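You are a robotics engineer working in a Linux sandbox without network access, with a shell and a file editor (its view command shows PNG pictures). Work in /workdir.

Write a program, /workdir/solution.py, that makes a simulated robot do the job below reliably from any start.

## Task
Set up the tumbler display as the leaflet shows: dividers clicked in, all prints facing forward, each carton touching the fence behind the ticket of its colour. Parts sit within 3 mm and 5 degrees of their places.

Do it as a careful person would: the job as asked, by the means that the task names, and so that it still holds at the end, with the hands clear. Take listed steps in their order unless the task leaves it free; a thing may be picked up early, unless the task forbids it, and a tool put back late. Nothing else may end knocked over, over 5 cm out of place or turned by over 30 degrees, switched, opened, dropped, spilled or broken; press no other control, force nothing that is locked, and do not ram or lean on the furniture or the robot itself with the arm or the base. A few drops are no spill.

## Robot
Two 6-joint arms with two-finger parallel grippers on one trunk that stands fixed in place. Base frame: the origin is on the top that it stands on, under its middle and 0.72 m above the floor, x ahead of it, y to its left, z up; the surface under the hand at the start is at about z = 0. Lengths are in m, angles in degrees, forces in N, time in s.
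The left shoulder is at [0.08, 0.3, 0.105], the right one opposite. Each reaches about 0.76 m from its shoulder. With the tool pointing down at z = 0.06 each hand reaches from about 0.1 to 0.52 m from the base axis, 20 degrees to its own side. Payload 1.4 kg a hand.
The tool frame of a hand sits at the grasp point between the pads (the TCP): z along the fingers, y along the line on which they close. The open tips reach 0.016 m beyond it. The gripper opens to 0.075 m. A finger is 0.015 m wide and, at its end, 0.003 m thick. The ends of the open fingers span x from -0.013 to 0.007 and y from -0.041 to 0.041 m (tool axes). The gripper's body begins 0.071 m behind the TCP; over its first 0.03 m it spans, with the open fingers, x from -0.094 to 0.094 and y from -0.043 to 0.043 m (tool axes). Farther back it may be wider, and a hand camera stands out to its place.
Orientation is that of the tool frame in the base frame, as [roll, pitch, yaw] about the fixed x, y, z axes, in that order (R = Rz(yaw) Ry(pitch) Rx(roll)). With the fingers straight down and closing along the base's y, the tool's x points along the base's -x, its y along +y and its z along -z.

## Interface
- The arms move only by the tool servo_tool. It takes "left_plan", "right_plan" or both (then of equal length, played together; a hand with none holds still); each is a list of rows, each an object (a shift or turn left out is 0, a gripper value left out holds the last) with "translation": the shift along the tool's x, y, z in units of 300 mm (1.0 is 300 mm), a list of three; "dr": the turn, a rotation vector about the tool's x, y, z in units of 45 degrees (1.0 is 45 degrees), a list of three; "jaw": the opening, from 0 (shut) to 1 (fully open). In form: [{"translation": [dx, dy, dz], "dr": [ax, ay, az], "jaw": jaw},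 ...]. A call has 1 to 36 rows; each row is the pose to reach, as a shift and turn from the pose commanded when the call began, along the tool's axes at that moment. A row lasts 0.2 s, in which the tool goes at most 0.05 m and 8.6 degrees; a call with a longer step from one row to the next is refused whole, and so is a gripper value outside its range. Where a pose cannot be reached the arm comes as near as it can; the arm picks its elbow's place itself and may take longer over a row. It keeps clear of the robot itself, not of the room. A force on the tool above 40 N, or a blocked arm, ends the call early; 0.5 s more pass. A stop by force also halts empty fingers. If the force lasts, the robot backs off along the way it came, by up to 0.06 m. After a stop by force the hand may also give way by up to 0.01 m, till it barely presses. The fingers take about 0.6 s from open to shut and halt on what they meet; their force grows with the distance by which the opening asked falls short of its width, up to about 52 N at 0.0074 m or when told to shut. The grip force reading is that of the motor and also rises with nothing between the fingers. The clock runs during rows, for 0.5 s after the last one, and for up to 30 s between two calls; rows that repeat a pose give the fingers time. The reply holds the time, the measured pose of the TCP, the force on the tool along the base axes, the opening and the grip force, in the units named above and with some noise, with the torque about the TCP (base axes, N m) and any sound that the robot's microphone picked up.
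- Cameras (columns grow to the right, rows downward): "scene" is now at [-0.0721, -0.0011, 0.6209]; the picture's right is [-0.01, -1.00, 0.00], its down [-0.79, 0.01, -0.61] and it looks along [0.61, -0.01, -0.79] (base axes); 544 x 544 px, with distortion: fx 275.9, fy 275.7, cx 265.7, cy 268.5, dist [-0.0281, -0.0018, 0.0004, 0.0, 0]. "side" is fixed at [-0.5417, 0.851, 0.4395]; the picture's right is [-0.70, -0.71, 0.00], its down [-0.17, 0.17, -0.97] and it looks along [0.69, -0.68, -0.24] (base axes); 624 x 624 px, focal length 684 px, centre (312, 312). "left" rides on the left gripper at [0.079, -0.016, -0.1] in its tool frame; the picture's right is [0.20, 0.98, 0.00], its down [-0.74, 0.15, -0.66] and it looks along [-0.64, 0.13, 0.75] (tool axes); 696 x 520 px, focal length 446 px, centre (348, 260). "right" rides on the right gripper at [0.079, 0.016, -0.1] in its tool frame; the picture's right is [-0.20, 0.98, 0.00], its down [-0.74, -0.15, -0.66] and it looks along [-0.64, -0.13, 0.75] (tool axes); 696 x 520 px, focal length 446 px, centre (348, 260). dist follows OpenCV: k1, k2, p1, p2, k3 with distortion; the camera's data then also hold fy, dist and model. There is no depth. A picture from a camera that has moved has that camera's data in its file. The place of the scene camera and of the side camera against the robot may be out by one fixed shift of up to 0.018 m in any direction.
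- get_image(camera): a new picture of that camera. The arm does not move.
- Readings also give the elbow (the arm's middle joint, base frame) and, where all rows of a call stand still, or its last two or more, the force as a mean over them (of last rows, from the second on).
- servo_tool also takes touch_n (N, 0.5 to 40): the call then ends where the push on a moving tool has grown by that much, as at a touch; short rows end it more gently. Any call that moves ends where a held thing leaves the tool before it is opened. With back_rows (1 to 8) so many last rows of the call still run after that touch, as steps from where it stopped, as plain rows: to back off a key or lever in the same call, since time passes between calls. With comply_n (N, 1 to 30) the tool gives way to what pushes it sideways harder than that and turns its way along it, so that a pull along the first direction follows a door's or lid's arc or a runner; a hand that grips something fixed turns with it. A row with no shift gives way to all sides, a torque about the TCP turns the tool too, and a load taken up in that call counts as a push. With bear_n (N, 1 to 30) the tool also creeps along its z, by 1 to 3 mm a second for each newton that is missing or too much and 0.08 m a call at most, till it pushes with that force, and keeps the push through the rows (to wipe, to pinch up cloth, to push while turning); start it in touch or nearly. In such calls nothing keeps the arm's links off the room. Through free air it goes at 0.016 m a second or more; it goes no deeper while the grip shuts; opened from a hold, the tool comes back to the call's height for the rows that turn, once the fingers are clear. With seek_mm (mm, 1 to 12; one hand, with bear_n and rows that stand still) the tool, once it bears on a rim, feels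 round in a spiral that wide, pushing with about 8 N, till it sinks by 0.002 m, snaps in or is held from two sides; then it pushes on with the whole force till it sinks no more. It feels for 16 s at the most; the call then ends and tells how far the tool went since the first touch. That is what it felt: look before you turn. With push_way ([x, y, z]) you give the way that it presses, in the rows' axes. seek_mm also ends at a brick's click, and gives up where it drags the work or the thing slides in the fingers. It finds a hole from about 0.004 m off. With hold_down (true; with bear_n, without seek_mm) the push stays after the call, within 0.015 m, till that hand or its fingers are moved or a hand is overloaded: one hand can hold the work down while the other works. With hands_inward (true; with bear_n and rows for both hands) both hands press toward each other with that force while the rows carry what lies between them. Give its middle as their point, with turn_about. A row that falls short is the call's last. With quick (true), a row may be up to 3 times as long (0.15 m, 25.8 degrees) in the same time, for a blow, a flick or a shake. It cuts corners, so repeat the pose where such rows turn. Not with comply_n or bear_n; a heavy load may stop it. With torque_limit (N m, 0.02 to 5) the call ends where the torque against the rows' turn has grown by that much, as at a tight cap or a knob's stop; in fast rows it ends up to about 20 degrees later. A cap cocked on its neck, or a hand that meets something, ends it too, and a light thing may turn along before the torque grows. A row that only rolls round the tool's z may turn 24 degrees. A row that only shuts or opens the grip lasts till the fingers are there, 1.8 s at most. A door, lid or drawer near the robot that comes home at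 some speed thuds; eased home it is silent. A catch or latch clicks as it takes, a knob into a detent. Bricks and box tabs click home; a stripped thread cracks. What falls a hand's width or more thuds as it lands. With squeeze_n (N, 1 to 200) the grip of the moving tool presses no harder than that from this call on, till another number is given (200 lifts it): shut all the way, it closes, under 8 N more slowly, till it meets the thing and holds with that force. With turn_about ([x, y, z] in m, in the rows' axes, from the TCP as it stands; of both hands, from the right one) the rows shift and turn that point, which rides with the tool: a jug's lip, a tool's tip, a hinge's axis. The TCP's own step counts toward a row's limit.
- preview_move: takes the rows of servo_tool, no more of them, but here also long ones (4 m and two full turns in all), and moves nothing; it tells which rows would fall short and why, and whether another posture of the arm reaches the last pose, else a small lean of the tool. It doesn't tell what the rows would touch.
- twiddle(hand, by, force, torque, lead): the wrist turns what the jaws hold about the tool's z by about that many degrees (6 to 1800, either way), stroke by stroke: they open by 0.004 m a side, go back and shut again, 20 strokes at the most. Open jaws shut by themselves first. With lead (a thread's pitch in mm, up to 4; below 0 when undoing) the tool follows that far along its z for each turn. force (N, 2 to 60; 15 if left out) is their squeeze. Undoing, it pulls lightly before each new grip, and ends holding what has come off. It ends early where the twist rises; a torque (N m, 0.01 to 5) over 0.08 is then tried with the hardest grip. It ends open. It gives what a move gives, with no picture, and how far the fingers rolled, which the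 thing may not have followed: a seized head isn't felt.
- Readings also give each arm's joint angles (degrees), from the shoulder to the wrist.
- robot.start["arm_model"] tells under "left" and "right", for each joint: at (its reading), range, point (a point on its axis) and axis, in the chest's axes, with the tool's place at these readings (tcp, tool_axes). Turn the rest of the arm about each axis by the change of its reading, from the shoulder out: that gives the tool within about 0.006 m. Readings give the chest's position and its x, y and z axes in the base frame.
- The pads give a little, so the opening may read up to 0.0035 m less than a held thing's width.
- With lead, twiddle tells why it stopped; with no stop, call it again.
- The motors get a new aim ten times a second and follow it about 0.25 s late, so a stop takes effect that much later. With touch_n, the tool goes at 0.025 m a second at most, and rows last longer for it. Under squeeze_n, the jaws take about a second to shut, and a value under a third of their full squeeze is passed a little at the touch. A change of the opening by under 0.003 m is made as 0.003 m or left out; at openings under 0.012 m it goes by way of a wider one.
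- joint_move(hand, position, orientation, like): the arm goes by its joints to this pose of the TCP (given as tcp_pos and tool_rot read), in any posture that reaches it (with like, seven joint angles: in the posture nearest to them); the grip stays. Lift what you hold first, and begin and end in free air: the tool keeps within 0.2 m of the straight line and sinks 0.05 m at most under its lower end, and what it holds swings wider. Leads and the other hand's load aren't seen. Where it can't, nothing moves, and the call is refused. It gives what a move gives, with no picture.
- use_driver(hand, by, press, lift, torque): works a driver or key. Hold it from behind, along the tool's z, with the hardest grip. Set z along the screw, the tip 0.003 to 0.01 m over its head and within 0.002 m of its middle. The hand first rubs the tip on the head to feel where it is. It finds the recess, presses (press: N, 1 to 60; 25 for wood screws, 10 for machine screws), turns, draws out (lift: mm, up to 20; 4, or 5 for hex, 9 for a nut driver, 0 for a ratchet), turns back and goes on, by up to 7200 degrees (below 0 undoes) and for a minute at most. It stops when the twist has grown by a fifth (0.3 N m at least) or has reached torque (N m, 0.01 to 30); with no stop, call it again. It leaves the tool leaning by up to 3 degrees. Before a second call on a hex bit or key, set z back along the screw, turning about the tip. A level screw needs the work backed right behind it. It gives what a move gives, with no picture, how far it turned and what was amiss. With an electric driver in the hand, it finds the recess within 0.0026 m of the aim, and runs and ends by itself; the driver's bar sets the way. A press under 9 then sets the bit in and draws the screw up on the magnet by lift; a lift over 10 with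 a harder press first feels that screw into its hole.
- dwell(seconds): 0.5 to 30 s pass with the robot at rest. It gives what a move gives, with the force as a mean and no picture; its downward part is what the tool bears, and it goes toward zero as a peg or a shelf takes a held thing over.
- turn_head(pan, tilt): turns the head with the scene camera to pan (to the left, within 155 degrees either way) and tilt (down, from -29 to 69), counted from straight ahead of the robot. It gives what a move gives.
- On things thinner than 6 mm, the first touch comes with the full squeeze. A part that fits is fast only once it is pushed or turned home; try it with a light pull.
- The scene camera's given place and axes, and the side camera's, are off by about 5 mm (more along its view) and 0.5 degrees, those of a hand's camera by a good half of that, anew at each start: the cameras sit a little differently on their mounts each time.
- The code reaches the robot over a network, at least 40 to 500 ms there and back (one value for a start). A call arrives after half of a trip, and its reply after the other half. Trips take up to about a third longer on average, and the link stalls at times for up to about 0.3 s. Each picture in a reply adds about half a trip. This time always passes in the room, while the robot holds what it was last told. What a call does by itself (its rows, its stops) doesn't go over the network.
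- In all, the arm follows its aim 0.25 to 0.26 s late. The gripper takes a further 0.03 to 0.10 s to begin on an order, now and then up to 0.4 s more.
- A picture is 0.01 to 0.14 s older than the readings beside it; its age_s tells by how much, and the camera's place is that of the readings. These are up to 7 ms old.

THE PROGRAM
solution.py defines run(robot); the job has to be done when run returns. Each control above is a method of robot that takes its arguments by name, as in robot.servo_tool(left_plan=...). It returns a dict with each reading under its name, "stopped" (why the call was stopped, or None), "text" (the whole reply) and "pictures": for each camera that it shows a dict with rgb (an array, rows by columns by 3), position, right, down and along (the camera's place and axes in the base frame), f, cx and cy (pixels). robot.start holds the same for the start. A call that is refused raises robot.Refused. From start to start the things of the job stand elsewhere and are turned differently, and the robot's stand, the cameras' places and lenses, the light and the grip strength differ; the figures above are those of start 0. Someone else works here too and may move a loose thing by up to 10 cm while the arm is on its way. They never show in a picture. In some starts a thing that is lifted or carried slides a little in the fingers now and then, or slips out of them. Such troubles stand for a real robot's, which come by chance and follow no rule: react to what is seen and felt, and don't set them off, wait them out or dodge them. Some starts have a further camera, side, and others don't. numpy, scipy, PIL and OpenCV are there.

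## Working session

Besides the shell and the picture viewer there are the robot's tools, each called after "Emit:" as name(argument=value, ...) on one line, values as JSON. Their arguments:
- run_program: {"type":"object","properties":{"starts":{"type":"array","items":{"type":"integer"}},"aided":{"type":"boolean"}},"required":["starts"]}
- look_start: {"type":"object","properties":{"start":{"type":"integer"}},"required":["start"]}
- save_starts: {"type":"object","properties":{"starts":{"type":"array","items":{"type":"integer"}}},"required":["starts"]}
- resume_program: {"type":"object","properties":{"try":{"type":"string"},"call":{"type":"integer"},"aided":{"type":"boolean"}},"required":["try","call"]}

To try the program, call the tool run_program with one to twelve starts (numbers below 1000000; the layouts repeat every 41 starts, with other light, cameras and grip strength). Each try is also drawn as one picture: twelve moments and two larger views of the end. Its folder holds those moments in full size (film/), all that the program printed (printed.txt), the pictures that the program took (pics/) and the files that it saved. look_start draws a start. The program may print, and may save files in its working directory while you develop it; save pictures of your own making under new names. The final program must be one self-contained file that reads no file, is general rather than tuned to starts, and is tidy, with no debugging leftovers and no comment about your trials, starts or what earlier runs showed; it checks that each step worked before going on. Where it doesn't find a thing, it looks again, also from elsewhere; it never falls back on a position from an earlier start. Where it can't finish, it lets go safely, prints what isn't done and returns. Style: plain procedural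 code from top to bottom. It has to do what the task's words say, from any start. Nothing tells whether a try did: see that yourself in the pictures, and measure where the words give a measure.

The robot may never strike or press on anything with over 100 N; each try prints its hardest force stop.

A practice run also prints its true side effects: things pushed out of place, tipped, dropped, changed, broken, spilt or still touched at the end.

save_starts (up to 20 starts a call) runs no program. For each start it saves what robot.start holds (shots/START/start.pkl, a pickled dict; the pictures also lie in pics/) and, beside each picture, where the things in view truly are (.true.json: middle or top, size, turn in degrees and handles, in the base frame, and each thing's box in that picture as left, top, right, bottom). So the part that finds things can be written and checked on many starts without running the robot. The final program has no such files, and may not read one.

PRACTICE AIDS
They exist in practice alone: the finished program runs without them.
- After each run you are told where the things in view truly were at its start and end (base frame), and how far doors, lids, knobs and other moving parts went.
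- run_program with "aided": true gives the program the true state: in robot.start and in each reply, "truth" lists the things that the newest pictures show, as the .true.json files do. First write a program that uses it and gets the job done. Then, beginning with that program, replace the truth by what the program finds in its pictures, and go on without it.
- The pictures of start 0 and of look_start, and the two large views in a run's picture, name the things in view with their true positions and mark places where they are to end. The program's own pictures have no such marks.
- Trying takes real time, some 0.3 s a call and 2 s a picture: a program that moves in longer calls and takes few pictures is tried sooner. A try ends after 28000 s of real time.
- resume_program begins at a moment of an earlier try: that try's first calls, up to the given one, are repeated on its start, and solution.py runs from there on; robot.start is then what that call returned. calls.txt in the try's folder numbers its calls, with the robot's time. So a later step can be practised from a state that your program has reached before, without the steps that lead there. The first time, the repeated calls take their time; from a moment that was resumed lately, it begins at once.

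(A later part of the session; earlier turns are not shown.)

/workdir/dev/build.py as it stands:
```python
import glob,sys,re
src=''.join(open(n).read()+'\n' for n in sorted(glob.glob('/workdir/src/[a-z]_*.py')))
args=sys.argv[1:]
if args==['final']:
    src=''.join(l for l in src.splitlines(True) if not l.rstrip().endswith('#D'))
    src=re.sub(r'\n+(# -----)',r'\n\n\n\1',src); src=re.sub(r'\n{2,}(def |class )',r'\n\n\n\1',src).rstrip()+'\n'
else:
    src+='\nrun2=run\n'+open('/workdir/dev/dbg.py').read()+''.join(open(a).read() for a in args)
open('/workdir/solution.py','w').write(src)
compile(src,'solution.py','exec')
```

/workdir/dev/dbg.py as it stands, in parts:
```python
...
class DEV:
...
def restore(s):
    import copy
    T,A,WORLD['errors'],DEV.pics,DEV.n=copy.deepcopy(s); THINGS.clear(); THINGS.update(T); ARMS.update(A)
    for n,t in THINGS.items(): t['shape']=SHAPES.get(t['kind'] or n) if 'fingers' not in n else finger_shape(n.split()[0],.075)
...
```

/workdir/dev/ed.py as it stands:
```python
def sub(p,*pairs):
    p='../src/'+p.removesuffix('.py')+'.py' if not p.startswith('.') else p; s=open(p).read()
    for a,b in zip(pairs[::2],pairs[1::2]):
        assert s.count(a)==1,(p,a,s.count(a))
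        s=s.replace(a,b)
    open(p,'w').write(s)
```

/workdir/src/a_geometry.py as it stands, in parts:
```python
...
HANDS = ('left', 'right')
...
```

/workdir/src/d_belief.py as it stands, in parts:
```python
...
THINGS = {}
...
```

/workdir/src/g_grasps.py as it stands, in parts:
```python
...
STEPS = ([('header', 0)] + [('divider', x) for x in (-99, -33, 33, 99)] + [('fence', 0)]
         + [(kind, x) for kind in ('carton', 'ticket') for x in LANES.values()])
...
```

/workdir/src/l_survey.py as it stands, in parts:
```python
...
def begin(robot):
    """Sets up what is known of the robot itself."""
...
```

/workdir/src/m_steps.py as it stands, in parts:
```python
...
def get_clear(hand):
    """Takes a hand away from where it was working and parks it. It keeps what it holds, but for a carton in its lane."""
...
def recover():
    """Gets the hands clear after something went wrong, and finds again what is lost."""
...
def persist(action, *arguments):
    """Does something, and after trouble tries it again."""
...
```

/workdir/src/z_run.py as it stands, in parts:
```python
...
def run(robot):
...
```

```bash
cd /workdir/dev; cat fr.py an50.py load.py rp.py sm.sh ev.sh; ls ../runs | tail -8; ls ../runs/039_start251 | head -30; bash sm.sh 039 150 12
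```

```text
# offline replay of a run with the current sources (moves are skipped, readings come from the log)
exec(open('load.py').read()); exec(open('rp.py').read()); exec(open('../src/z_run.py').read().replace('def run(','def run2('))
class Stop(BaseException): pass
class Fake:
    Refused=type('Refused',(Exception,),{})
    def __init__(s,run,until=1e9,first=0):
        try: s.start=pickle.load(open(f'../shots/{run.split("start")[1]}/start.pkl','rb'))
        except OSError: s.start=None
        log=pickle.load(open(f'../runs/{run}/log.pkl','rb')); s.until=until; s.n=0
        calls=[l for l in open(f'../runs/{run}/calls.txt') if l.split()[0].rstrip(':.').isdigit()]
        files=[fn for fn in sorted(glob.glob(f'../runs/{run}/pics/*.png'),key=lambda n:int(os.path.basename(n).split('_')[0])) if not os.path.basename(fn).startswith('000')]
        s.shots=[]; k=0; last=None
        for l in calls:
            if 'servo_tool' in l: last=log[k][-1] if k<len(log) else last; k+=1
            if 'get_image' in l and len(s.shots)<len(files): s.shots.append((files[len(s.shots)],last))
        s.shots=s.shots[first:]
    def turn_head(s,**k): return {}
    def get_image(s,camera):
        s.n+=1
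        if s.n>s.until: raise Stop
        fn,reply=s.shots.pop(0); assert camera in fn,(camera,fn)
        if reply: read(reply)
        j=json.load(open(fn[:-4]+'.json')); j['rgb']=np.array(Image.open(fn).convert('RGB'))
        return {'pictures':{camera:j}}
    def eye(s): return s.shots[0][0].split('_')[-1][:-4]
drive=travel=park=lambda *a,**k:None
watch=lambda hand,*a,**k:WORLD['robot'].eye()==hand
exec(open('fr.py').read())
DEV.quiet=True
def say(*a):
    if a[0]=='  find' and a[1]=='ticket rack': print('   new',*a[2:])
DEV.say=say
import re as _re
for run in sys.argv[1:]:
    THINGS.clear(); WORLD['errors']=np.zeros((0,0))
    R=Fake(run,3); s=int(run.split('start')[1])
    if R.start is None:
        R.start=pickle.load(open(f'../shots/{s%41}/start.pkl','rb'))
        for e in ('left','right','scene'):
            j=json.load(open(f'../runs/{run}/pics/000_{e}.json')); j['rgb']=np.array(Image.open(f'../runs/{run}/pics/000_{e}.png').convert('RGB')); R.start['pictures'][e]=j
    print(run,'old',[l.strip()[17:70] for l in open(f'../runs/{run}/out.txt') if 'find ticket' in l][:1],end='')
    try: run2(R)
    except (Stop,AssertionError) as e: pass
OFFLINE=1
import glob,pickle,time,sys
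exec(''.join(open(n).read() for n in sorted(glob.glob('/workdir/src/[a-y]_*.py')))+open('/workdir/dev/dbg.py').read())
np.set_printoptions(precision=2,suppress=True,linewidth=190)
from plot import *
import os; os.makedirs('/workdir/pics/v',exist_ok=True); DEV.out='/workdir/pics/v'
import json
from PIL import Image
def pics(run):
    out=[]
    for fn in sorted(glob.glob(f'../runs/{run}/pics/*.png')):
        if os.path.basename(fn).startswith('000'): continue
        j=json.load(open(fn[:-4]+'.json')); j['rgb']=np.array(Image.open(fn).convert('RGB')); j['eye']=fn.split('_')[-1][:-4]; out.append(j)
    return out
# summary of troubles and the end state of each try of a run
for d in /workdir/runs/$1_*; do echo "== $(basename $d) $(grep -c '^DONE' $d/out.txt) done; slid fits $(grep -c '~ ok' $d/out.txt)"; grep -n '^RAISE\|^CRASH\|^Not done' $d/out.txt | sed 's/ @ .* \([a-z_]* [a-z_]*\) call/ @ \1/' | cut -c1-${2:-130} | head -${3:-8}; python3 /workdir/dev/endchk.py $d; done
grep -n '^PLAN\|^RAISE\|^DONE\|^PUT\|^TURN\|^NUDGE\|^REVIEW\|MOVED\|^DRAG\|  lean\|  ticket\|^The \|^Not' /workdir/runs/$1/out.txt | awk -F: -v a=${2:-0} -v b=${3:-99999} '$1>=a && $1<=b' | sed 's/ @ .* \([a-z_]* [a-z_]*\) call/ @ \1/; s/\(\.[0-9][0-9]\)[0-9]*/\1/g' | cut -c1-${4:-140}
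037_start16
038_start16
039_start251
039_start252
039_start262
039_start278
039_start279
039_start280
calls.txt
film
film.png
log.pkl
out.txt
pics
printed.txt
solution.py
trouble1.pkl
trouble10.pkl
trouble2.pkl
trouble3.pkl
trouble4.pkl
trouble5.pkl
trouble6.pkl
trouble7.pkl
trouble8.pkl
trouble9.pkl
v001.jpg
v002.jpg
v003.jpg
v004.jpg
v005.jpg
v006.jpg
v007.jpg
v008.jpg
v009.jpg
v010.jpg
v011.jpg
v012.jpg
== 039_start251 7 done; slid fits 7
246:RAISE 1 the header is not where it was @ close_on lose 243
811:RAISE 2 a pose is out of reach @ settle glide 779
829:RAISE 3 the pink carton is not where it was @ set_down lose 795
900:RAISE 4 the pink carton is not where it was @ close_on lose 824
1003:RAISE 5 the pink carton is not where it was @ close_on lose 862
1062:RAISE 6 the pink carton is not where it was @ close_on lose 887
1110:RAISE 7 the pink carton is not where it was @ close_on lose 909
1170:RAISE 8 the pink carton is not where it was @ close_on lose 933
1207:RAISE 9 the pink carton is not where it was @ close_on lose 951
1209:RAISE 10 the pink carton is not where it was @ set_up persist 951
1210:Not done: the carton at 0 mm, the carton at 66 mm, the ticket at -66 mm, the ticket at 0 mm, the ticket at 66 mm (the pink carton is not where it
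  END 12 seen; fence(-1.3,-0.8,0.0 t5 w0) !ticket(292.2,219.5,-2.0 t9 w64) !carton(416.1,344.8,-53.0 t90 w-87) !ticket(249.8,276.9,-2.0 t9 w64) !carton(-29.1,182.5,-18.0 t0 w-80) !ticket(131.7,165.5,-2.0 t0 w64)
== 039_start252 6 done; slid fits 2
602:RAISE 1 the yellow carton faces the wrong way @ shelve find_lane 533
621:RAISE 2 the yellow carton is not where it was @ set_down lose 548
776:RAISE 3 the yellow carton is nowhere to be seen @ check_table survey 591
930:RAISE 4 the yellow carton is nowhere to be seen @ check_table survey 632
984:RAISE 5 the yellow carton is not where it was @ close_on lose 649
1041:RAISE 6 the yellow carton is not where it was @ close_on lose 669
1196:RAISE 7 the yellow carton is nowhere to be seen @ check_table survey 711
1262:RAISE 8 the yellow carton is not where it was @ close_on lose 731
1264:RAISE 9 the yellow carton is not where it was @ set_up persist 731
1265:Not done: the carton at -66 mm, the carton at 0 mm, the carton at 66 mm, the ticket at -66 mm, the ticket at 0 mm, the ticket at 66 mm (the yello
  END 12 seen; fence(-0.6,-1.2,0.0 t5 w0) !carton(-449.2,95.8,-53.0 t90 w108) !ticket(-201.3,191.6,-2.0 t0 w174) !carton(-252.0,-46.6,-18.0 t0 w87) !ticket(-328.9,198.1,-2.0 t0 w174) !carton(-131.8,73.5,-18.0 t0 w-2) !ticket(-271.6,185.1,-2.0 t0 w174)
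== 039_start262 9 done; slid fits 5
918:RAISE 1 the blue carton does not sit right @ shelve release 806
1178:RAISE 2 the ticket 1 is not where it was @ close_on lose 960
1206:RAISE 3 the ticket 1 is not where it was @ close_on lose 975
1226:RAISE 4 the ticket 1 is not where it was @ close_on lose 986
1248:RAISE 5 the ticket 1 is not where it was @ close_on lose 999
1310:RAISE 6 the ticket 1 is not where it was @ close_on lose 1053
1335:RAISE 7 a pose is out of reach @ close_on glide 1069
1352:RAISE 8 the header is not where it was @ close_on lose 1082
1398:RAISE 9 the ticket 1 is not where it was @ close_on lose 1119
1400:RAISE 10 the ticket 1 is not where it was @ set_up persist 1119
1401:Not done: the ticket at -66 mm, the ticket at 0 mm, the ticket at 66 mm (the ticket 1 is not where it was).
  END 12 seen; !carton(1.1,4.3,0.0 t0 w-2) !ticket(341.3,202.1,-2.0 t0 w51) carton(1.4,2.0,0.0 t0 w-3) !ticket(314.3,250.2,-2.0 t0 w51) !ticket(170.3,153.9,-2.0 t0 w51)
== 039_start278 12 done; slid fits 4
59:RAISE 1 the deck is not where it was @ close_on lose 24
475:RAISE 2 the fence is not where it was @ close_on lose 403
569:RAISE 3 the fence is not where it was @ close_on lose 504
  END 12 seen; carton(-2.5,-0.9,0.0 t0 w0)
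== 039_start279 12 done; slid fits 1
923:RAISE 1 the ticket 2 does not find its slot @ insert_ticket find_slot 821
1019:RAISE 2 the ticket 2 does not find its slot @ insert_ticket find_slot 905
1115:RAISE 3 the ticket 2 does not find its slot @ insert_ticket find_slot 988
1392:RAISE 4 the ticket 2 does not find its slot @ insert_ticket find_slot 1237
  END 12 seen; board(0.1,-2.4,0.0 t2 w0)
== 039_start280 12 done; slid fits 1
  END 12 seen; carton(-2.5,-0.8,0.0 t0 w0)
```

```bash
cd /workdir/dev; grep -l "restore" *.py; cat exp3.py | head -40; sed -n 790,800p ../runs/039_start251/calls.txt; sed -n 545,552p ../runs/039_start252/calls.txt; head -3 ../runs/039_start251/calls.txt; sed -n 812,835p ../runs/039_start251/out.txt | cut -c1-200
```

```text
an49.py
dbg.py
q1.py

def run2(robot):
    begin(robot)
    for hand in HANDS:
        drive(hand, way_up(hand), 0.025, 7)
    h='right'; T1=place(.12,-.318,-90*DEG,.005); out=[]
    for opening in (.004,.012,.02):
      grip(h,opening)
      for a in (0,15,30,45):
        for lean in (0,5,10,20):
          for x in (0,20):
            ds=np.arange(36,-15,-2)
            P=np.array([shift(d*MM)@T1@shift(x*MM,0,.034)@turn(0,-lean*DEG)@turn(1,a*DEG)@turn(1,np.pi) for d in ds])
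            q=ik(h,P); pre=ik(h,shift(.05,-.05,.03)@P[0])
            way=np.vstack([np.linspace(ARMS[h]['aim'],pre,8)[1:],np.linspace(pre,q[0],4)[1:-1],q])
            steps=[twist(inv(fk(h,ARMS[h]['aim']))@T) for T in fk(h,way)]
            rows=[{'translation':list(v[:3]/.3),'dr':list(v[3:]/(45*DEG)),'jaw':opening/.075} for v in steps]
            try: t=robot.preview_move(right_plan=rows)['text']
            except Exception as e: t='ERR '+str(e)
            out.append((opening,a,lean,x,ds,q,t))
    pickle.dump(out,open('probe.pkl','wb'))
790 1290.9 s servo_tool
791 1292.3 s servo_tool
792 1293.9 s servo_tool
793 1296.7 s servo_tool
794 1297.0 s get_image
795 1297.5 s get_image
796 1305.9 s servo_tool
797 1309.2 s servo_tool
798 1309.5 s get_image
799 1310.2 s get_image
800 1313.0 s turn_head
545 926.7 s servo_tool
546 927.7 s servo_tool
547 929.2 s servo_tool
548 931.6 s servo_tool
549 931.9 s get_image
550 932.4 s get_image
551 935.7 s servo_tool
552 936.0 s get_image
1 4.9 s servo_tool
2 5.2 s get_image
3 9.9 s servo_tool
Trouble: a pose is out of reach
    travel right 0 gap [86 115 126 123 52] [51.9] [-25 -30 72 48 0 0] [0]
    travel left 1 gap [2 71 120 105 52] [0.4] [25 -30 72 48 0 0] [0]
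    v289 scene deck ok 0.75/522 z=0.1 [0.0 -0.0 0.0 | 0.0 -0.0 0.0]
    v289 scene leaflet stand ok 0.88/393 z=0.1 [0.0 -0.0 0.0 | 0.0 0.0 0.0]
    v289 scene blue carton ok 0.90/195 z=0.2 [-0.0 0.0 -0.0 | -0.0 0.0 -0.0]
    v290 scene deck ok 0.75/522 z=0.1 [0.0 -0.0 0.0 | 0.0 -0.0 0.0]
    v290 scene leaflet stand ok 0.88/393 z=0.1 [0.0 -0.0 0.0 | 0.0 0.0 0.0]
    v290 scene blue carton ok 0.90/195 z=0.2 [-0.0 0.0 -0.0 | -0.0 0.0 -0.0]
PUT BACK pink carton
    travel left 3 gap [83 98 122 34 -27] [-27.0] [-68 85 34 -70 62 -37] [33]
    v291 left  pink carton~ ok 0.98/54 z=0.6 [2.1 -0.0 2.2 | -0.2 -0.1 -0.2]
    v292 scene pink carton ok 0.91/115 z=1.4 [5.8 -0.1 -9.9 | 0.1 -0.9 -0.3]
  stopped: stopped in row 26 (left hand): the arm was blocked (forearm on something outside); the commanded pose is now the measured one []
  set [4.5 -12.3 74.0 | -7.9 2.4 0.2] [-1.2 -0.4  0.4]
    v293 scene pink carton MISS 0.02/163 z=0.4 [1.1 -0.9 0.0 | -0.0 0.0 0.2]
    v294 left  pink carton MISS 0.03/37 z=0.4 [1.3 -0.0 1.1 | -0.1 0.0 0.3]
RAISE 3 the pink carton is not where it was @ persist do_step put_back lay_down set_down lose call 795
Trouble: the pink carton is not where it was
    travel left 1 gap [-12 105 126 125 69] [-13.2] [25 -30 72 48 0 0] [17]
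    v295 scene deck ok 0.75/522 z=0.1 [0.0 -0.0 0.0 | 0.0 -0.0 0.0]
    v295 scene leaflet stand ok 0.88/393 z=0.1 [0.0 -0.0 0.0 | 0.0 0.0 0.0]
    v295 scene pink carton MISS 0.01/169 z=0.0 [0.0 -0.1 0.0 | 0.0 0.0 -0.0]
    v295 scene blue carton ok 0.90/195 z=0.1 [-0.0 -0.0 -0.0 | -0.0 0.0 -0.0]
```

```bash
cd /workdir/dev; cat > res.py <<'E'

def resumed(robot, run, k, which=-1):
    """dev: take up the belief of an earlier try at a trouble"""
    start=robot.start
    robot.start=pickle.load(open(f'/workdir/shots/{int(run.split("start")[1])%41}/start.pkl','rb'))
    begin(robot)
    restore(pickle.load(open(f'/workdir/runs/{run}/trouble{k}.pkl','rb'))[which][1]); DEV.n=DEV.pics=0
    done=[t['done'] for t in THINGS.values() if t.get('done')]
    return [s for s in STEPS if s not in done]
E
cat > exp4.py <<'E'
def run2(robot):
    steps=resumed(robot,'039_start251',3)
    print(steps)
    recover()
    persist(do_step, steps)
    for hand in HANDS: get_clear(hand)
E
python3 build.py res.py exp4.py; sed -n 546,556p ../runs/039_start252/calls.txt; sed -n 608,626p ../runs/039_start252/out.txt | cut -c1-200
```

```text
546 927.7 s servo_tool
547 929.2 s servo_tool
548 931.6 s servo_tool
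549 931.9 s get_image
550 932.4 s get_image
551 935.7 s servo_tool
552 936.0 s get_image
553 936.6 s get_image
554 939.0 s turn_head
555 939.4 s get_image
556 941.2 s turn_head
    v200 scene pink carton ok 0.88/223 z=0.3 [-0.1 -0.0 -0.0 | -0.0 0.0 0.1]
    v200 scene blue carton ok 0.80/214 z=0.2 [-0.0 0.0 -0.0 | 0.0 0.0 0.0]
    v201 scene deck ok 0.55/480 z=0.1 [-0.0 -0.0 -0.0 | 0.0 0.0 -0.0]
    v201 scene leaflet stand ok 0.85/485 z=0.3 [-0.0 0.1 -0.0 | 0.0 -0.0 -0.0]
    v201 scene pink carton ok 0.88/222 z=0.3 [-0.1 0.0 -0.0 | -0.0 0.0 0.1]
    v201 scene blue carton ok 0.81/214 z=0.2 [-0.0 0.0 -0.0 | 0.0 -0.0 -0.0]
PUT BACK yellow carton
    travel right 0 gap [51 53 50 48 32] [32.0] [-72 -9 106 55 -3 -5] [0]
    v202 right yellow carton~ MISS 0.49/74 z=1.6 [0.5 -27.7 1.4 | -11.2 0.0 0.3]
    v203 scene yellow carton MISS 0.00/0 z=0.0 [-0.0 0.0 0.0 | -0.0 0.0 0.0]
  set [0.5 2.1 -1.5 | 0.6 0.1 0.1] [-0.2  1.8 -1.1]
    v204 right yellow carton MISS 0.55/67 z=3.5 [-10.4 -14.8 -19.7 | -0.4 -0.7 0.7]
    v205 scene yellow carton MISS 0.00/0 z=0.0 [0.0 0.0 0.0 | 0.0 0.0 0.0]
RAISE 2 the yellow carton is not where it was @ persist do_step put_back lay_down set_down lose call 548
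Trouble: the yellow carton is not where it was
    travel right 0 gap [42 49 51 54 52] [42.1] [-25 -30 72 48 0 0] [0]
    v206 scene deck ok 0.57/480 z=0.1 [-0.0 0.0 -0.0 | 0.0 -0.0 -0.0]
    v206 scene leaflet stand ok 0.85/485 z=0.3 [-0.0 0.1 -0.0 | 0.0 -0.0 -0.0]
    v206 scene yellow carton MISS 0.00/0 z=0.0 [0.0 0.0 0.0 | -0.0 -0.0 0.0]
```

Emit:
resume_program(try="039_start251", call=799, aided=true)

```text
start 251: the program ran to its end; ended at 1346 s after 19 calls; force stops 0; side effects: none; picture: runs/041_start251/film.png
truly, at the start (base frame, m): display deck middle [0.287, 0.101, 0.019], turned 41.0 degrees; front fence middle [0.438, 0.4, 0.023], turned -90.0 degrees; header board middle [0.484, 0.4, 0.1], turned -90.0 degrees; little tumbler carton middle [0.329, -0.183, 0.063], turned 85.0 degrees; yellow price ticket middle [0.27, -0.18, 0.024], turned -90.0 degrees; little tumbler carton middle [0.377, -0.285, 0.063], turned 32.0 degrees; pink price ticket middle [0.27, -0.242, 0.024], turned -90.0 degrees; little tumbler carton middle [0.447, -0.108, 0.063], turned 124.0 degrees; blue price ticket middle [0.27, -0.118, 0.024], turned -90.0 degrees; lane divider middle [0.31, 0.43, 0.034], turned -90.0 degrees; lane divider middle [0.31, 0.39, 0.034], turned -90.0 degrees; lane divider middle [0.31, 0.35, 0.034], turned -90.0 degrees; lane divider middle [0.31, 0.31, 0.034], turned -90.0 degrees; leaflet middle [0.675, -0.118, 0.133], turned -98.0 degrees
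truly, at the end (base frame, m): display deck middle [0.408, 0.05, 0.019], turned -154.0 degrees; front fence middle [0.386, 0.098, 0.025], turned -154.0 degrees; header board middle [0.44, -0.015, 0.102], turned -155.0 degrees; little tumbler carton middle [0.459, 0.098, 0.081], turned -153.0 degrees; yellow price ticket middle [0.268, -0.179, 0.024], turned -90.0 degrees; little tumbler carton middle [0.116, -0.451, 0.028], turned 119.0 degrees; pink price ticket middle [0.272, -0.241, 0.024], turned -90.0 degrees; little tumbler carton middle [0.445, -0.11, 0.063], turned 126.0 degrees; blue price ticket middle [0.27, -0.118, 0.024], turned -90.0 degrees; lane divider middle [0.501, 0.085, 0.036], turned -154.0 degrees; lane divider middle [0.442, 0.057, 0.036], turned -155.0 degrees; lane divider middle [0.322, 0.0, 0.036], turned -154.0 degrees; lane divider middle [0.382, 0.028, 0.036], turned -154.0 degrees
S[kind][1] - tried, -np.inf)
                              ~~~~~~~~~~~~~~~~~~~~~~~~~~~~~~~~~~~~~~~~~~~~~~^~~~~~~
ValueError: operands could not be broadcast together with shapes (2,250,144) (2,1,68)
```

```bash
cd /workdir/dev; sed -i "s/    done=\[t/    for t in THINGS.values(): t.pop('tried',None)\n    done=[t/" res.py; python3 build.py res.py exp4.py; grep -v '  travel\|  watch' ../runs/041_start251/out.txt | cut -c1-170 | head -60
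```

```text
[('carton', 0), ('carton', 66), ('ticket', -66), ('ticket', 0), ('ticket', 66)]
  stopped: None ["left hand out of reach, approached as far as the arm can: row 8 (row 8: the arm can't take that pose from this posture; short by 0.026 m and 2.0 degrees
    v1 scene deck ok 0.75/522 z=0.1 [0.0 -0.0 0.0 | 0.0 -0.0 0.0]
    v1 scene leaflet stand ok 0.88/393 z=0.1 [0.0 -0.0 0.0 | 0.0 0.0 0.0]
    v1 scene pink carton MISS 0.01/168 z=0.1 [0.0 -0.5 0.0 | 0.0 0.0 -0.0]
    v1 scene blue carton ok 0.90/195 z=0.1 [-0.0 -0.0 -0.0 | -0.0 0.0 -0.0]
  find pink carton False [0.02 0.02 0.01] [235.4 -192.7 0.0 | 0.0 0.0 111.9]
  find pink carton True [0.10 0.08 0.08] [275.6 -152.2 28.0 | 90.0 0.4 0.4]
  find pink carton False [0.02 0.02 0.02] [215.7 -212.0 0.0 | 0.0 0.0 140.9]
  find pink carton True [0.08 0.08 0.08] [272.3 -135.8 28.0 | 90.0 3.0 3.0]
  find pink carton False [0.20 0.19 0.19] [95.6 -373.6 0.0 | -0.0 -0.0 -113.5]
  find pink carton True [0.19 0.16 0.15] [88.8 -511.2 28.0 | 22.3 115.3 115.3]
    v2 right header rack MISS 0.00/0 z=0.0 [0.0 0.0 0.0 | -0.0 -0.0 -0.0]
    v2 right leaflet stand MISS 0.00/0 z=0.0 [-0.0 0.0 -0.0 | -0.0 -0.0 0.0]
    v2 right ticket rack ok 0.94/20 z=0.3 [-0.1 -2.5 0.3 | -0.4 -0.2 0.4]
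    v2 right blue carton MISS 0.00/0 z=0.0 [-0.0 0.0 0.0 | -0.0 0.0 -0.0]
    v2 right deck MISS 0.00/0 z=0.0 [0.0 0.0 0.0 | -0.0 -0.0 0.0]
    v2 right divider rack MISS 0.00/0 z=0.0 [0.0 0.0 0.0 | 0.0 -0.0 0.0]
    v2 right pink carton MISS 0.10/129 z=1.7 [-9.3 -7.8 0.0 | -0.4 0.4 0.6]
  find pink carton False [0.20 0.19 0.19] [71.1 -471.4 0.0 | 0.0 0.0 -68.0]
  find pink carton True [0.80 0.80 0.80] [69.0 -511.7 28.0 | 29.1 110.8 110.8]
    v2 right pink carton ok 0.97/175 z=0.9 [0.0 5.6 0.1 | 0.5 -0.0 0.2]
    v3 scene deck ok 0.74/523 z=0.2 [0.0 -0.0 -0.0 | -0.0 -0.0 0.0]
    v3 scene leaflet stand ok 0.88/394 z=0.4 [-0.0 0.0 -0.0 | -0.0 0.0 0.0]
    v3 scene pink carton MISS 0.00/0 z=0.0 [0.0 0.0 0.0 | 0.0 0.0 0.0]
    v3 scene blue carton ok 0.89/195 z=0.4 [0.0 -0.0 -0.1 | -0.0 0.0 -0.0]
    v4 right pink carton ok 0.94/215 z=0.5 [1.2 -1.0 -0.1 | 0.2 -0.2 0.1]
  ends pink carton -0.8448412
Traceback (most recent call last):
  File "solution.py", line 2437, in run
    try: run2(Spy(robot)); DEV.end()
         ~~~~^^^^^^^^^^^^
  File "solution.py", line 2476, in run2
    persist(do_step, steps)
    ~~~~~~~^^^^^^^^^^^^^^^^
  File "solution.py", line 2308, in persist
    return action(*arguments)
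  File "solution.py", line 2244, in do_step
    stand_up(name)
    ~~~~~~~~^^^^^^
  File "solution.py", line 1741, in stand_up
    spot, score = free_spot(name, None)
                  ~~~~~~~~~^^^^^^^^^^^^
  File "solution.py", line 1670, in free_spot
    first = grasp_scores(name, pose_of(name)[None], places).max((0, 2))
            ~~~~~~~~~~~~^^^^^^^^^^^^^^^^^^^^^^^^^^^^^^^^^^^
  File "solution.py", line 1289, in grasp_scores
    return np.where(both > 0, np.sqrt(np.abs(both)) - 0.5 * GRASPS[kind][1] - tried, -np.inf)
                              ~~~~~~~~~~~~~~~~~~~~~~~~~~~~~~~~~~~~~~~~~~~~~~^~~~~~~
ValueError: operands could not be broadcast together with shapes (2,250,144) (2,1,68) 
CRASH
```

Emit:
resume_program(try="039_start251", call=799, aided=true)

```text
start 251: the program ran to its end; ended at 1635 s after 189 calls; force stops 0; side effects: none; picture: runs/042_start251/film.png
truly, at the start (base frame, m): display deck middle [0.287, 0.101, 0.019], turned 41.0 degrees; front fence middle [0.438, 0.4, 0.023], turned -90.0 degrees; header board middle [0.484, 0.4, 0.1], turned -90.0 degrees; little tumbler carton middle [0.329, -0.183, 0.063], turned 85.0 degrees; yellow price ticket middle [0.27, -0.18, 0.024], turned -90.0 degrees; little tumbler carton middle [0.377, -0.285, 0.063], turned 32.0 degrees; pink price ticket middle [0.27, -0.242, 0.024], turned -90.0 degrees; little tumbler carton middle [0.447, -0.108, 0.063], turned 124.0 degrees; blue price ticket middle [0.27, -0.118, 0.024], turned -90.0 degrees; lane divider middle [0.31, 0.43, 0.034], turned -90.0 degrees; lane divider middle [0.31, 0.39, 0.034], turned -90.0 degrees; lane divider middle [0.31, 0.35, 0.034], turned -90.0 degrees; lane divider middle [0.31, 0.31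, 0.034], turned -90.0 degrees; leaflet middle [0.675, -0.118, 0.133], turned -98.0 degrees
truly, at the end (base frame, m): display deck middle [0.408, 0.05, 0.019], turned -154.0 degrees; front fence middle [0.386, 0.098, 0.025], turned -154.0 degrees; header board middle [0.44, -0.015, 0.102], turned -155.0 degrees; little tumbler carton middle [0.459, 0.098, 0.081], turned -153.0 degrees; yellow price ticket middle [0.268, -0.179, 0.024], turned -90.0 degrees; little tumbler carton middle [0.399, 0.07, 0.081], turned -155.0 degrees; pink price ticket middle [0.272, -0.241, 0.024], turned -90.0 degrees; little tumbler carton middle [0.445, -0.11, 0.063], turned 126.0 degrees; blue price ticket middle [0.27, -0.118, 0.024], turned -90.0 degrees; lane divider middle [0.501, 0.085, 0.036], turned -154.0 degrees; lane divider middle [0.442, 0.057, 0.036], turned -155.0 degrees; lane divider middle [0.322, 0.0, 0.036], turned -154.0 degrees; lane divider middle [0.382, 0.028, 0.036], turned -154.0 degrees
```

```bash
cd /workdir/dev; grep -v '  travel\|  watch\|MISS 0.00/0\|trail\|settle' ../runs/042_start251/out.txt | cut -c1-150 | sed -n '22,110p' | grep -v ' ok ' 
```

```text
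  ends pink carton 0
  ends pink carton 0
  ends pink carton 0
RAISE 1 the pink carton is not where it was @ run run2 persist do_step stand_up lose call 27
Trouble: the pink carton is not where it was
  find pink carton False [] []
  find pink carton True [] []
  find pink carton False [] []
  find pink carton True [] []
  find pink carton False [0.30 0.29 0.29] [96.0 -373.6 0.0 | 0.0 0.0 155.4]
  find pink carton True [0.31 0.31 0.31] [41.5 -367.4 28.0 | 81.3 45.8 45.8]
  ends pink carton 0
  ends pink carton 0
  ends pink carton -0.6920717
TURN pink carton right [476.8 -520.6 0.0 | 0.0 0.0 104.6]
  gripped 0.0555 [2.8 -1.7 -0.4 | 0.1 0.3 -0.0]
  set [0.1 -0.2 0.1 | -0.2 0.2 -0.2] [-1.1  0.1 -0.3]
  deck ease [1.00 1.00 0.36 0.36 0.36] 0.9209451775292167
PLAN pink carton 0 1.0581632653061224 right [0.0 0.0 89.0 | -173.9 0.0 46.6]
  gripped 0.0549 [2.9 2.3 2.2 | -0.3 0.6 0.2]
    v25 right deck MISS 0.62/65 z=1.6 [-1.2 -7.0 5.9 | -0.4 0.4 0.3]
  offset [15.5 11.4 71.8 | -0.6 7.6 -0.1] sd [0.5 0.5 0.4 | 0.2 0.2 0.3] [array([-0.9, -1.8, -2.8])]
  TRUE pink carton in deck [22.9 -12.3 152.0] believed [23.7 -10.5 151.7] tilt 7 yaw -1 [0.086, 0.217]
  offset [-3.3 8.5 63.8 | -0.0 9.1 -0.2] sd [0.4 0.4 0.3 | 0.2 0.2 0.3] [array([3.8, 5.1, 2.4])]
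  TRUE pink carton in deck [6.0 -15.1 143.0] believed [6.6 -14.0 143.5] tilt 9 yaw -1 [0.077, 0.21]
  feel [0 0 -1] from [-0.8 6.7 40.7] to [0.4 7.7 29.7] free 7
  offset [0.3 6.1 9.3 | -2.7 -0.1 0.5] sd [0.4 0.3 0.2 | 0.2 0.2 0.3] [array([-0.9, -0.5, -0.8])]
  TRUE pink carton in deck [-0.3 -14.3 90.0] believed [0.2 -13.5 89.7] tilt 2 yaw 0 [0.026, 0.153]
  feel [0 0 -1] from [-0.1 7.4 7.5] to [1.0 9.3 0.5] held 7
  feel [0 -1 0] from [1.0 9.3 0.5] to [-0.6 -5.5 2.7] held 10
  pushed [-0.1 -2.4 -0.2 | 0.4 -0.0 0.3]
  TRUE pink carton in deck [-0.3 -14.3 90.0] believed [-0.1 -25.3 80.3] tilt 2 yaw 0 [0.026, 0.153]
  offset [-1.1 -0.8 0.6 | 0.5 0.3 0.1] sd [0.4 0.3 0.2 | 0.2 0.2 0.3] [array([-0.6, -1.8, -0.7])]
  TRUE pink carton in deck [-1.6 -23.7 81.0] believed [-0.8 -23.8 81.1] tilt 1 yaw -1 [0.018, 0.144]
  feel [0 0 -1] from [1.1 8.3 6.8] to [1.4 8.5 1.1] held 8
  feel [0 -1 0] from [1.4 8.5 1.1] to [0.2 -3.7 4.1] held 13
  pushed [1.5 -0.3 0.9 | 0.4 -0.3 0.1]
  TRUE pink carton in deck [-1.6 -23.7 81.0] believed [1.1 -23.3 81.4] tilt 1 yaw -1 [0.018, 0.144]
  MOVED ('little tumbler carton', 0) [-1.6 -23.7 1.0] -> [1.6 -24.1 1.0] v 41
  offset [2.2 -0.9 0.9 | 0.4 -0.2 0.2] sd [0.4 0.3 0.2 | 0.2 0.2 0.3] [array([0.7, 0.3, 0.7])]
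  TRUE pink carton in deck [1.6 -24.1 81.0] believed [1.9 -23.8 81.4] tilt 1 yaw -1 [0.018, 0.145]
  feel [0 0 -1] from [-0.8 8.0 6.3] to [-0.8 9.0 0.3] held 6
  feel [0 -1 0] from [-0.8 9.0 0.3] to [-0.5 -3.6 1.9] held 12
  pushed [-0.1 -0.8 0.2 | 0.5 -0.1 0.2]
  TRUE pink carton in deck [1.6 -24.1 81.0] believed [-0.2 -23.9 80.7] tilt 1 yaw -1 [0.018, 0.145]
```

View /workdir/runs/042_start251/film.png

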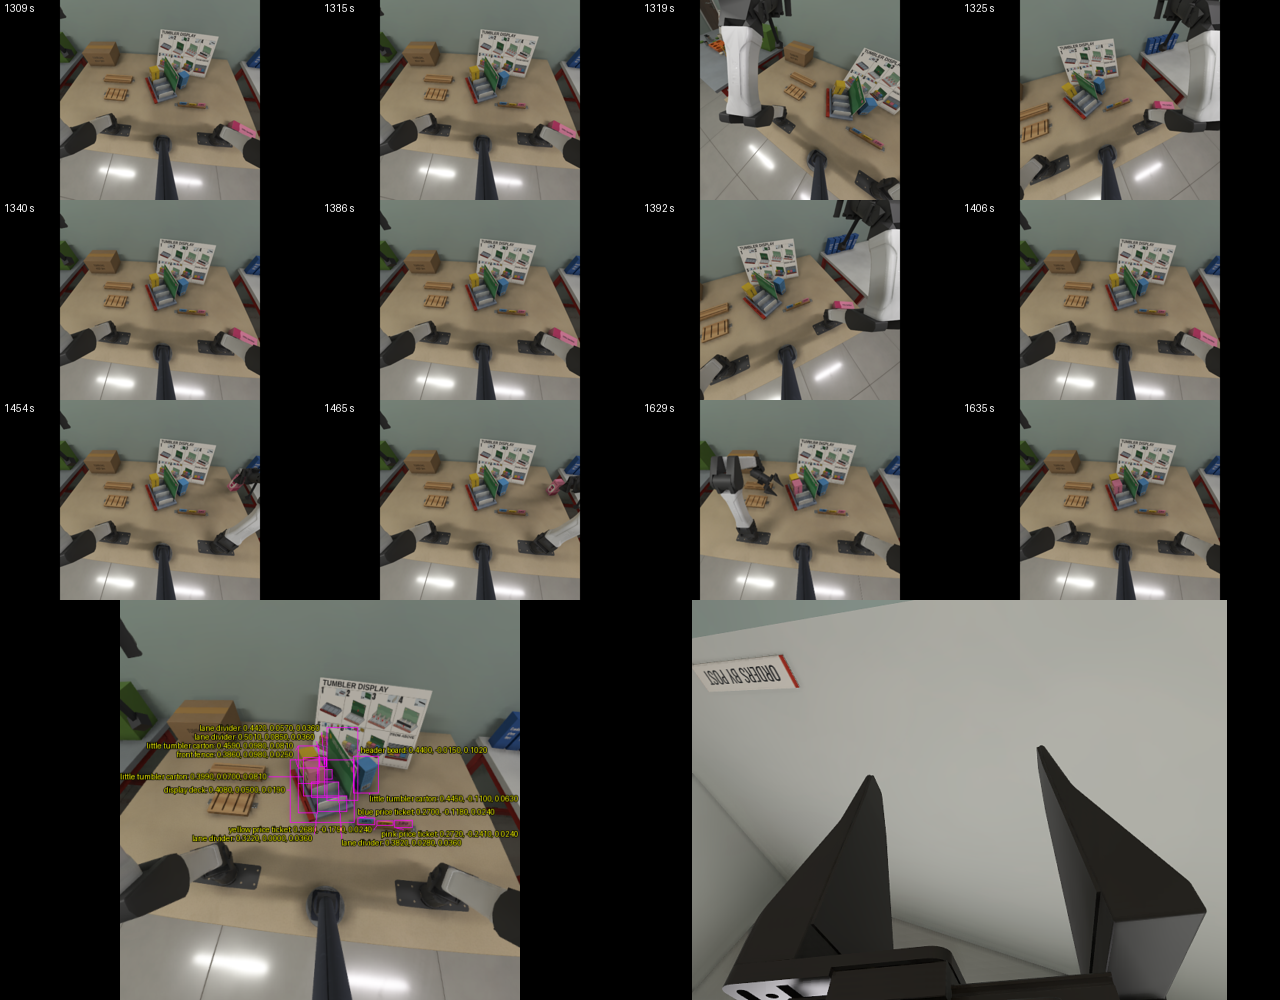

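```bash
cd /workdir/dev; grep -n 'ends\|pink carton ok\|pink carton MISS' ../runs/042_start251/out.txt | cut -c1-110 | head -30; cat mv2.py
```

```text
7:    v1 scene pink carton MISS 0.01/169 z=0.1 [0.0 -0.2 0.0 | 0.0 0.0 -0.0]
23:    v2 right pink carton MISS 0.18/153 z=3.4 [-28.9 -5.5 9.1 | -0.3 3.6 3.8]
26:    v2 right pink carton ok 0.91/182 z=0.7 [0.0 5.8 0.4 | 0.2 -0.0 -0.1]
30:    v3 scene pink carton MISS 0.00/0 z=0.0 [0.0 0.0 0.0 | -0.0 0.0 0.0]
34:    v4 right pink carton ok 0.92/206 z=0.6 [0.1 1.4 -1.9 | 1.2 0.5 0.1]
35:  ends pink carton 0
39:    v5 left  pink carton ok 0.93/231 z=1.1 [-2.2 3.8 6.7 | 1.2 0.4 1.1]
40:  ends pink carton 0
44:    v6 right pink carton ok 0.88/206 z=0.6 [-2.4 1.6 0.2 | -0.2 -0.2 -0.5]
45:  ends pink carton 0
49:    v7 left  pink carton ok 0.94/231 z=0.6 [0.0 5.0 -1.2 | 0.3 -0.1 -0.3]
50:  ends pink carton 0
56:    v8 scene pink carton MISS 0.00/0 z=0.0 [0.0 0.0 0.0 | -0.0 0.0 -0.0]
72:    v9 right pink carton ok 0.96/211 z=0.4 [0.5 -1.3 -0.5 | 0.3 0.4 0.2]
76:    v10 scene pink carton MISS 0.00/0 z=0.0 [-0.0 0.0 0.0 | 0.0 -0.0 -0.0]
80:    v11 right pink carton ok 0.96/213 z=0.9 [1.1 1.9 0.6 | -0.2 -0.2 0.6]
81:  ends pink carton 0
85:    v12 left  pink carton ok 0.94/231 z=0.6 [-0.4 -4.0 -0.3 | -0.2 0.2 0.3]
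86:  ends pink carton 0
90:    v13 right pink carton ok 0.94/193 z=0.9 [-2.2 -0.1 0.4 | 0.2 -0.1 0.2]
91:  ends pink carton -0.6920717
94:    v14 right pink carton ok 0.96/77 z=0.7 [-0.2 2.8 1.0 | -0.0 -0.4 0.1]
95:    v15 right pink carton ok 0.90/80 z=0.4 [-0.3 0.2 0.1 | 0.1 -0.0 -0.2]
97:    v16 right pink carton ok 0.95/48 z=1.3 [0.0 -2.0 0.6 | -1.1 -0.1 0.5]
99:    v17 right pink carton ok 0.95/49 z=2.1 [-0.3 -3.5 -0.3 | -1.3 0.2 -0.1]
100:    v18 scene pink carton ok 0.84/143 z=1.4 [8.0 -7.3 -0.7 | 0.3 -0.8 0.4]
102:    v19 right pink carton ok 0.98/76 z=0.7 [-1.7 2.6 0.2 | 0.0 -0.1 -0.6]
103:    v20 scene pink carton ok 0.85/196 z=0.6 [1.0 -1.0 -0.0 | -0.0 -0.0 0.0]
107:    v21 right pink carton ok 0.97/97 z=0.9 [-1.8 -1.3 -2.3 | -0.1 -0.3 0.1]
109:    v22 right pink carton ok 0.93/131 z=1.2 [1.0 1.2 -0.5 | -0.1 0.1 -0.4]
import sys,cv2,numpy as np
# usage: mv2.py RUN:n[:x0,y0,x1,y1] ...
ims=[]
for a in sys.argv[1:]:
    p=a.split(':'); i=cv2.imread(f'/workdir/runs/{p[0]}/v{int(p[1]):03d}.jpg')
    if len(p)>2: x0,y0,x1,y1=map(int,p[2].split(',')); i=i[y0:y1,x0:x1]
    s=min(520/i.shape[0],696/i.shape[1]); i=cv2.resize(i,None,fx=s,fy=s,interpolation=cv2.INTER_CUBIC)
    o=np.zeros((520,696,3),'u1'); o[:i.shape[0],:i.shape[1]]=i[:520,:696]; ims.append(o)
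c=1 if len(ims)==1 else 2 if len(ims)<=4 else 3
while len(ims)%c: ims.append(ims[0]*0)
im=np.vstack([np.hstack(ims[i:i+c]) for i in range(0,len(ims),c)])
if im.shape[1]>1600: im=cv2.resize(im,None,fx=1600/im.shape[1],fy=1600/im.shape[1],interpolation=cv2.INTER_AREA)
cv2.imwrite('/workdir/pics/a.png',im)
```

```bash
cd /workdir/dev; python3 mv2.py 042_start251:4 042_start251:5 042_start251:6 042_start251:11 042_start251:12 042_start251:13
```

```text
(no output)
```

View /workdir/pics/a.png

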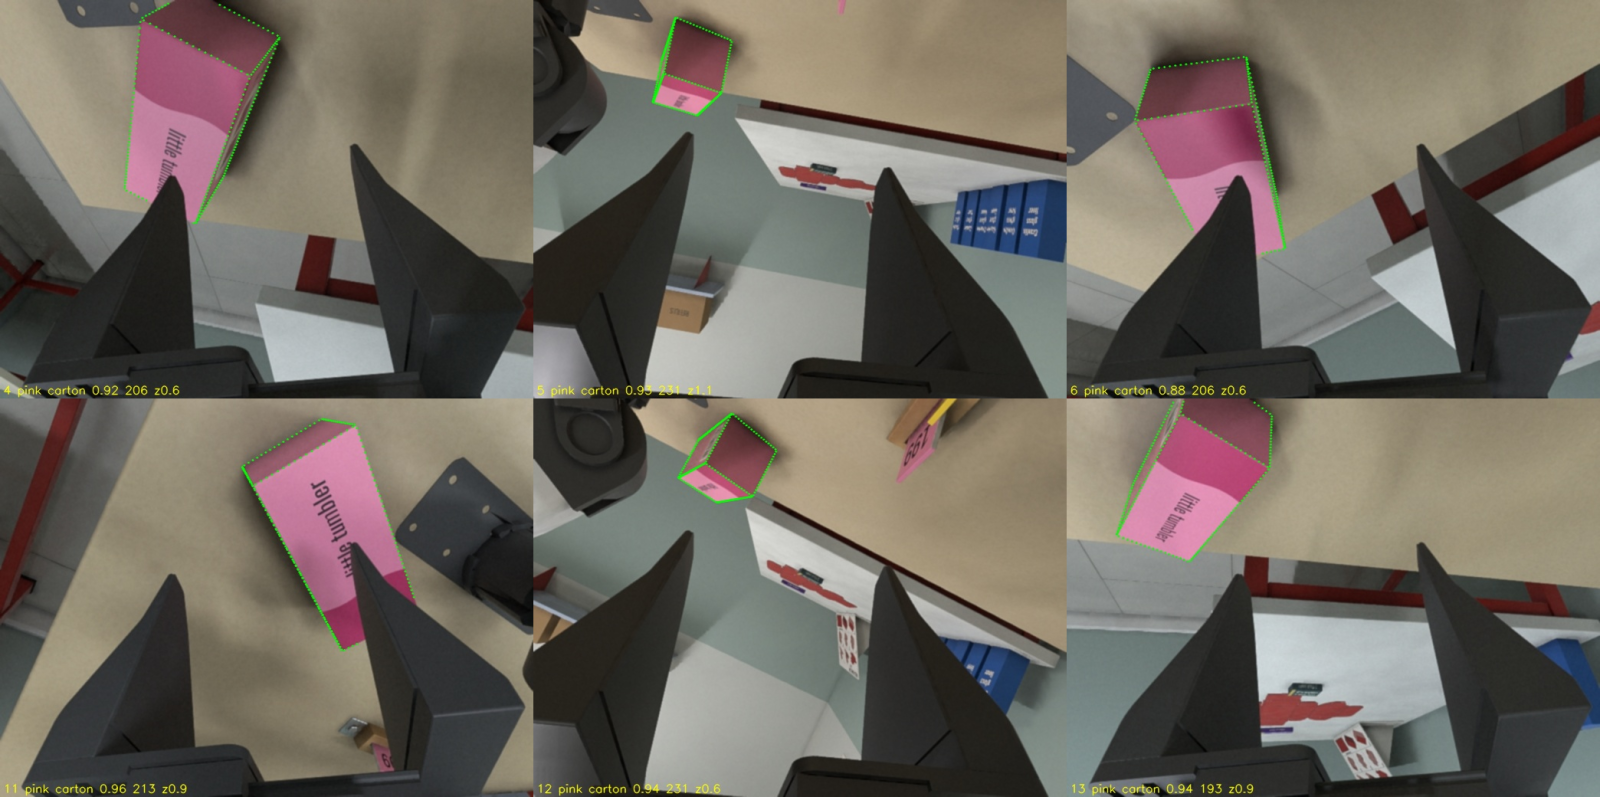

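```bash
cd /workdir/dev; python3 - <<'E'
from ed import sub
sub('f_search', """        if -eye[1] > 0.3 * norm(eye) and len(plain) > 4 and min(map(len, ends)) > 12:
            foot, top = (np.percentile(norm(end - np.median(plain, 0), axis=1), 60) for end in ends)
            vote += foot - top
""", """        for sign, end in zip((1, -1), ends):
            if -eye[1] > 0.25 * norm(eye) and len(plain) > 3 and len(end) > 7:
                vote += sign * (np.percentile(norm(end - np.median(plain, 0), axis=1), 60) - 0.25)
""")
E
sed -n 455,480p ../runs/039_start278/out.txt | cut -c1-170; echo ...; sed -n 552,572p ../runs/039_start278/out.txt | cut -c1-170; echo; sed -n 232,247p ../runs/039_start251/out.txt | cut -c1-170
```

```text
  seat divider 4 [-0.2 0.2 -0.1 | 0.1 -0.3 -0.2]
  TRUE divider 4 in deck [98.4 8.5 36.0] believed [99.2 8.3 35.9] tilt 0 yaw 90 [0.008, 0.064]
DONE divider 4 [-0.2 0.2 -0.1 | 0.1 -0.3 -0.2]
    v154 scene deck ok 0.71/368 z=0.1 [-0.0 -0.0 0.0 | 0.0 0.0 0.0]
    v154 scene leaflet stand ok 0.98/395 z=0.3 [-0.0 -0.1 -0.0 | 0.0 -0.0 -0.0]
    v154 scene yellow carton MISS 0.00/0 z=0.0 [0.0 0.0 0.0 | -0.0 0.0 -0.0]
    v154 scene pink carton MISS 0.00/0 z=0.0 [0.0 -0.0 0.0 | 0.0 0.0 0.0]
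    v154 scene blue carton ok 0.93/142 z=0.2 [0.1 0.1 0.0 | 0.0 -0.0 0.0]
  deck ease [0.45 0.45 0.39 0.23 0.23 0.23 0.23] 0.8027566893807445
PLAN fence 0 0.5257356592458569 left [-49.5 0.0 31.0 | 0.0 150.0 0.0]
    travel right 0 gap [58 76 121 112 52] [51.9] [-25 -30 72 48 0 0] [0]
    travel left 0 gap [51 124 127 114 17] [16.9] [-19 26 85 58 28 67] [0]
    v155 left  header rack ok 0.74/294 z=1.7 [-0.6 -3.9 -2.4 | 1.1 0.7 -0.4]
    travel left 3 gap [32 101 101 59 17] [16.9] [-19 26 85 58 28 67] [0]
    v156 left  header rack ok 0.65/241 z=2.8 [2.3 0.9 -0.9 | 0.3 -0.1 -0.2]
    v156 left  fence ok 0.93/105 z=1.3 [0.0 0.3 0.1 | -4.1 0.0 0.0]
    v157 left  header rack ok 0.75/236 z=1.6 [0.3 1.0 -0.8 | 0.0 -0.0 0.0]
    v157 left  fence ok 0.96/106 z=0.4 [-0.0 0.2 0.1 | 0.3 0.0 0.0]
  stopped: stopped in row 1 (left hand): the force on the tool passed its limit at 40 N (the readings are from after the stop); the commanded pose is now the measured one
  gripped 0.0244 [-1.2 -4.2 -3.0 | -3.2 -0.2 1.8]
RAISE 2 the fence is not where it was @ persist do_step fetch take close_on lose call 403
Trouble: the fence is not where it was
    travel left 0 gap [20 110 127 124 52] [19.6] [25 -30 72 48 0 0] [0]
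    v158 scene deck ok 0.65/567 z=0.1 [-0.0 0.0 0.0 | 0.0 0.0 0.0]
    v158 scene leaflet stand ok 0.92/511 z=0.2 [0.0 0.0 -0.0 | -0.0 -0.0 -0.0]
    v158 scene yellow carton ok 0.88/144 z=0.1 [0.0 0.0 -0.0 | 0.0 0.0 0.0]
...
    v189 right pink carton ok 0.95/111 z=1.0 [0.3 0.1 -0.0 | -0.2 -0.0 0.9]
    v190 right pink carton ok 0.96/119 z=0.9 [-0.4 -1.5 0.2 | -0.1 -0.0 -0.1]
  gripped 0.0552 [1.6 -3.7 2.7 | 0.2 0.2 0.1]
    v191 right pink carton ok 0.95/70 z=0.9 [0.6 0.5 0.8 | 0.7 -0.4 0.0]
    travel right 1 gap [25 100 126 105 32] [25.2] [71 35 62 46 9 12] [0]
    v192 scene pink carton ok 0.96/49 z=1.1 [-4.6 2.8 -1.1 | 0.5 0.4 0.0]
    v193 right pink carton~ ok 0.90/69 z=1.0 [-0.7 -0.7 -6.4 | -1.4 0.4 0.1]
  set [1.7 -2.7 2.5 | -0.7 -0.3 0.0] [1.8 2.5 0.9]
    v194 right pink carton ok 0.90/105 z=1.6 [-0.7 3.6 0.8 | 0.2 -0.6 -0.2]
    v195 scene pink carton ok 0.93/45 z=1.2 [0.9 -2.1 0.1 | -0.0 -0.0 0.5]
  deck ease [0.07 0.07 0.07 0.07 0.07 0.07 0.07] 0.37962862743570175
PLAN fence 0 -0.02352630892195956 right [49.5 -0.0 29.2 | -161.4 0.0 79.6]
    travel right 1 gap [14 83 100 126 6] [6.2] [24 29 91 33 -47 -56] [0]
    v196 right header rack MISS 0.55/126 z=2.9 [-3.6 -14.2 -2.7 | -1.0 -0.0 -0.1]
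    travel right 2 gap [30 61 81 74 6] [6.2] [24 29 91 33 -47 -56] [0]
    v197 right header rack ok 0.60/336 z=2.6 [-0.4 -2.4 -7.2 | 0.5 0.1 -0.3]
    v197 right fence MISS 0.30/27 z=2.8 [-1.0 -1.0 1.1 | 4.1 -1.3 -1.7]
RAISE 3 the fence is not where it was @ persist do_step fetch take close_on lose call 504
Trouble: the fence is not where it was
    travel right 1 gap [10 116 126 105 52] [9.6] [-25 -30 72 48 0 0] [0]
    v198 scene deck ok 0.68/569 z=0.1 [-0.1 0.0 0.0 | 0.0 0.0 -0.0]

  drag 0 [8.2 16.6 0.0 | -0.0 -0.0 8.2] lag [1.6 35.4 -0.3 | 6.9 -0.1 25.5] grip [-1.5 2.0 -0.5 | 10.4 -0.4 15.4] 0.0191 [ 6.9 -2.9  0.9]
    v122 right deck ok 0.78/177 z=0.6 [3.6 0.2 0.2 | -0.0 0.1 1.9]
    v123 scene deck ok 0.86/665 z=1.3 [1.2 -2.7 0.0 | 0.0 -0.0 -0.0]
  drag 0 [9.9 11.7 0.0 | -0.0 -0.0 4.7] lag [-4.5 44.3 1.4 | 8.4 -0.2 31.0] grip [-2.2 2.3 -0.5 | 13.2 0.5 18.9] 0.021 [ -1.2 -11.8  -1.4]
    v124 right deck ok 0.89/324 z=0.9 [3.0 0.5 1.0 | 0.2 -0.3 0.1]
    v125 scene deck ok 0.85/712 z=0.3 [-0.6 -0.1 0.0 | 0.0 -0.0 -0.1]
  deck ease [0.17 0.17 0.17 0.17 0.17 0.17 0.17 0.17 0.17 0.17 0.17 0.17] 0.5880798148676085
PLAN header 0 0.28369236782895824 left [80.0 0.0 80.0 | -0.0 -145.0 -0.0]
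    travel right 0 gap [21 75 126 126 52] [17.4] [-25 -30 72 48 0 0] [0]
    travel left 1 gap [48 126 126 92 21] [21.3] [-21 47 61 86 -32 65] [0]
    v126 left  header rack ok 0.77/193 z=1.7 [-3.9 2.0 -1.0 | -0.9 1.2 -0.3]
    v126 left  header ok 0.95/76 z=0.5 [0.2 -0.1 -0.0 | -0.1 -0.0 -0.1]
    v127 left  header rack MISS 0.57/97 z=0.7 [0.3 -0.7 -0.5 | -0.1 -0.0 0.1]
    v127 left  header MISS 0.96/10 z=0.4 [0.5 -0.3 -0.2 | -0.1 -0.1 -0.0]
RAISE 1 the header is not where it was @ persist do_step fetch take close_on lose call 243
Trouble: the header is not where it was
```

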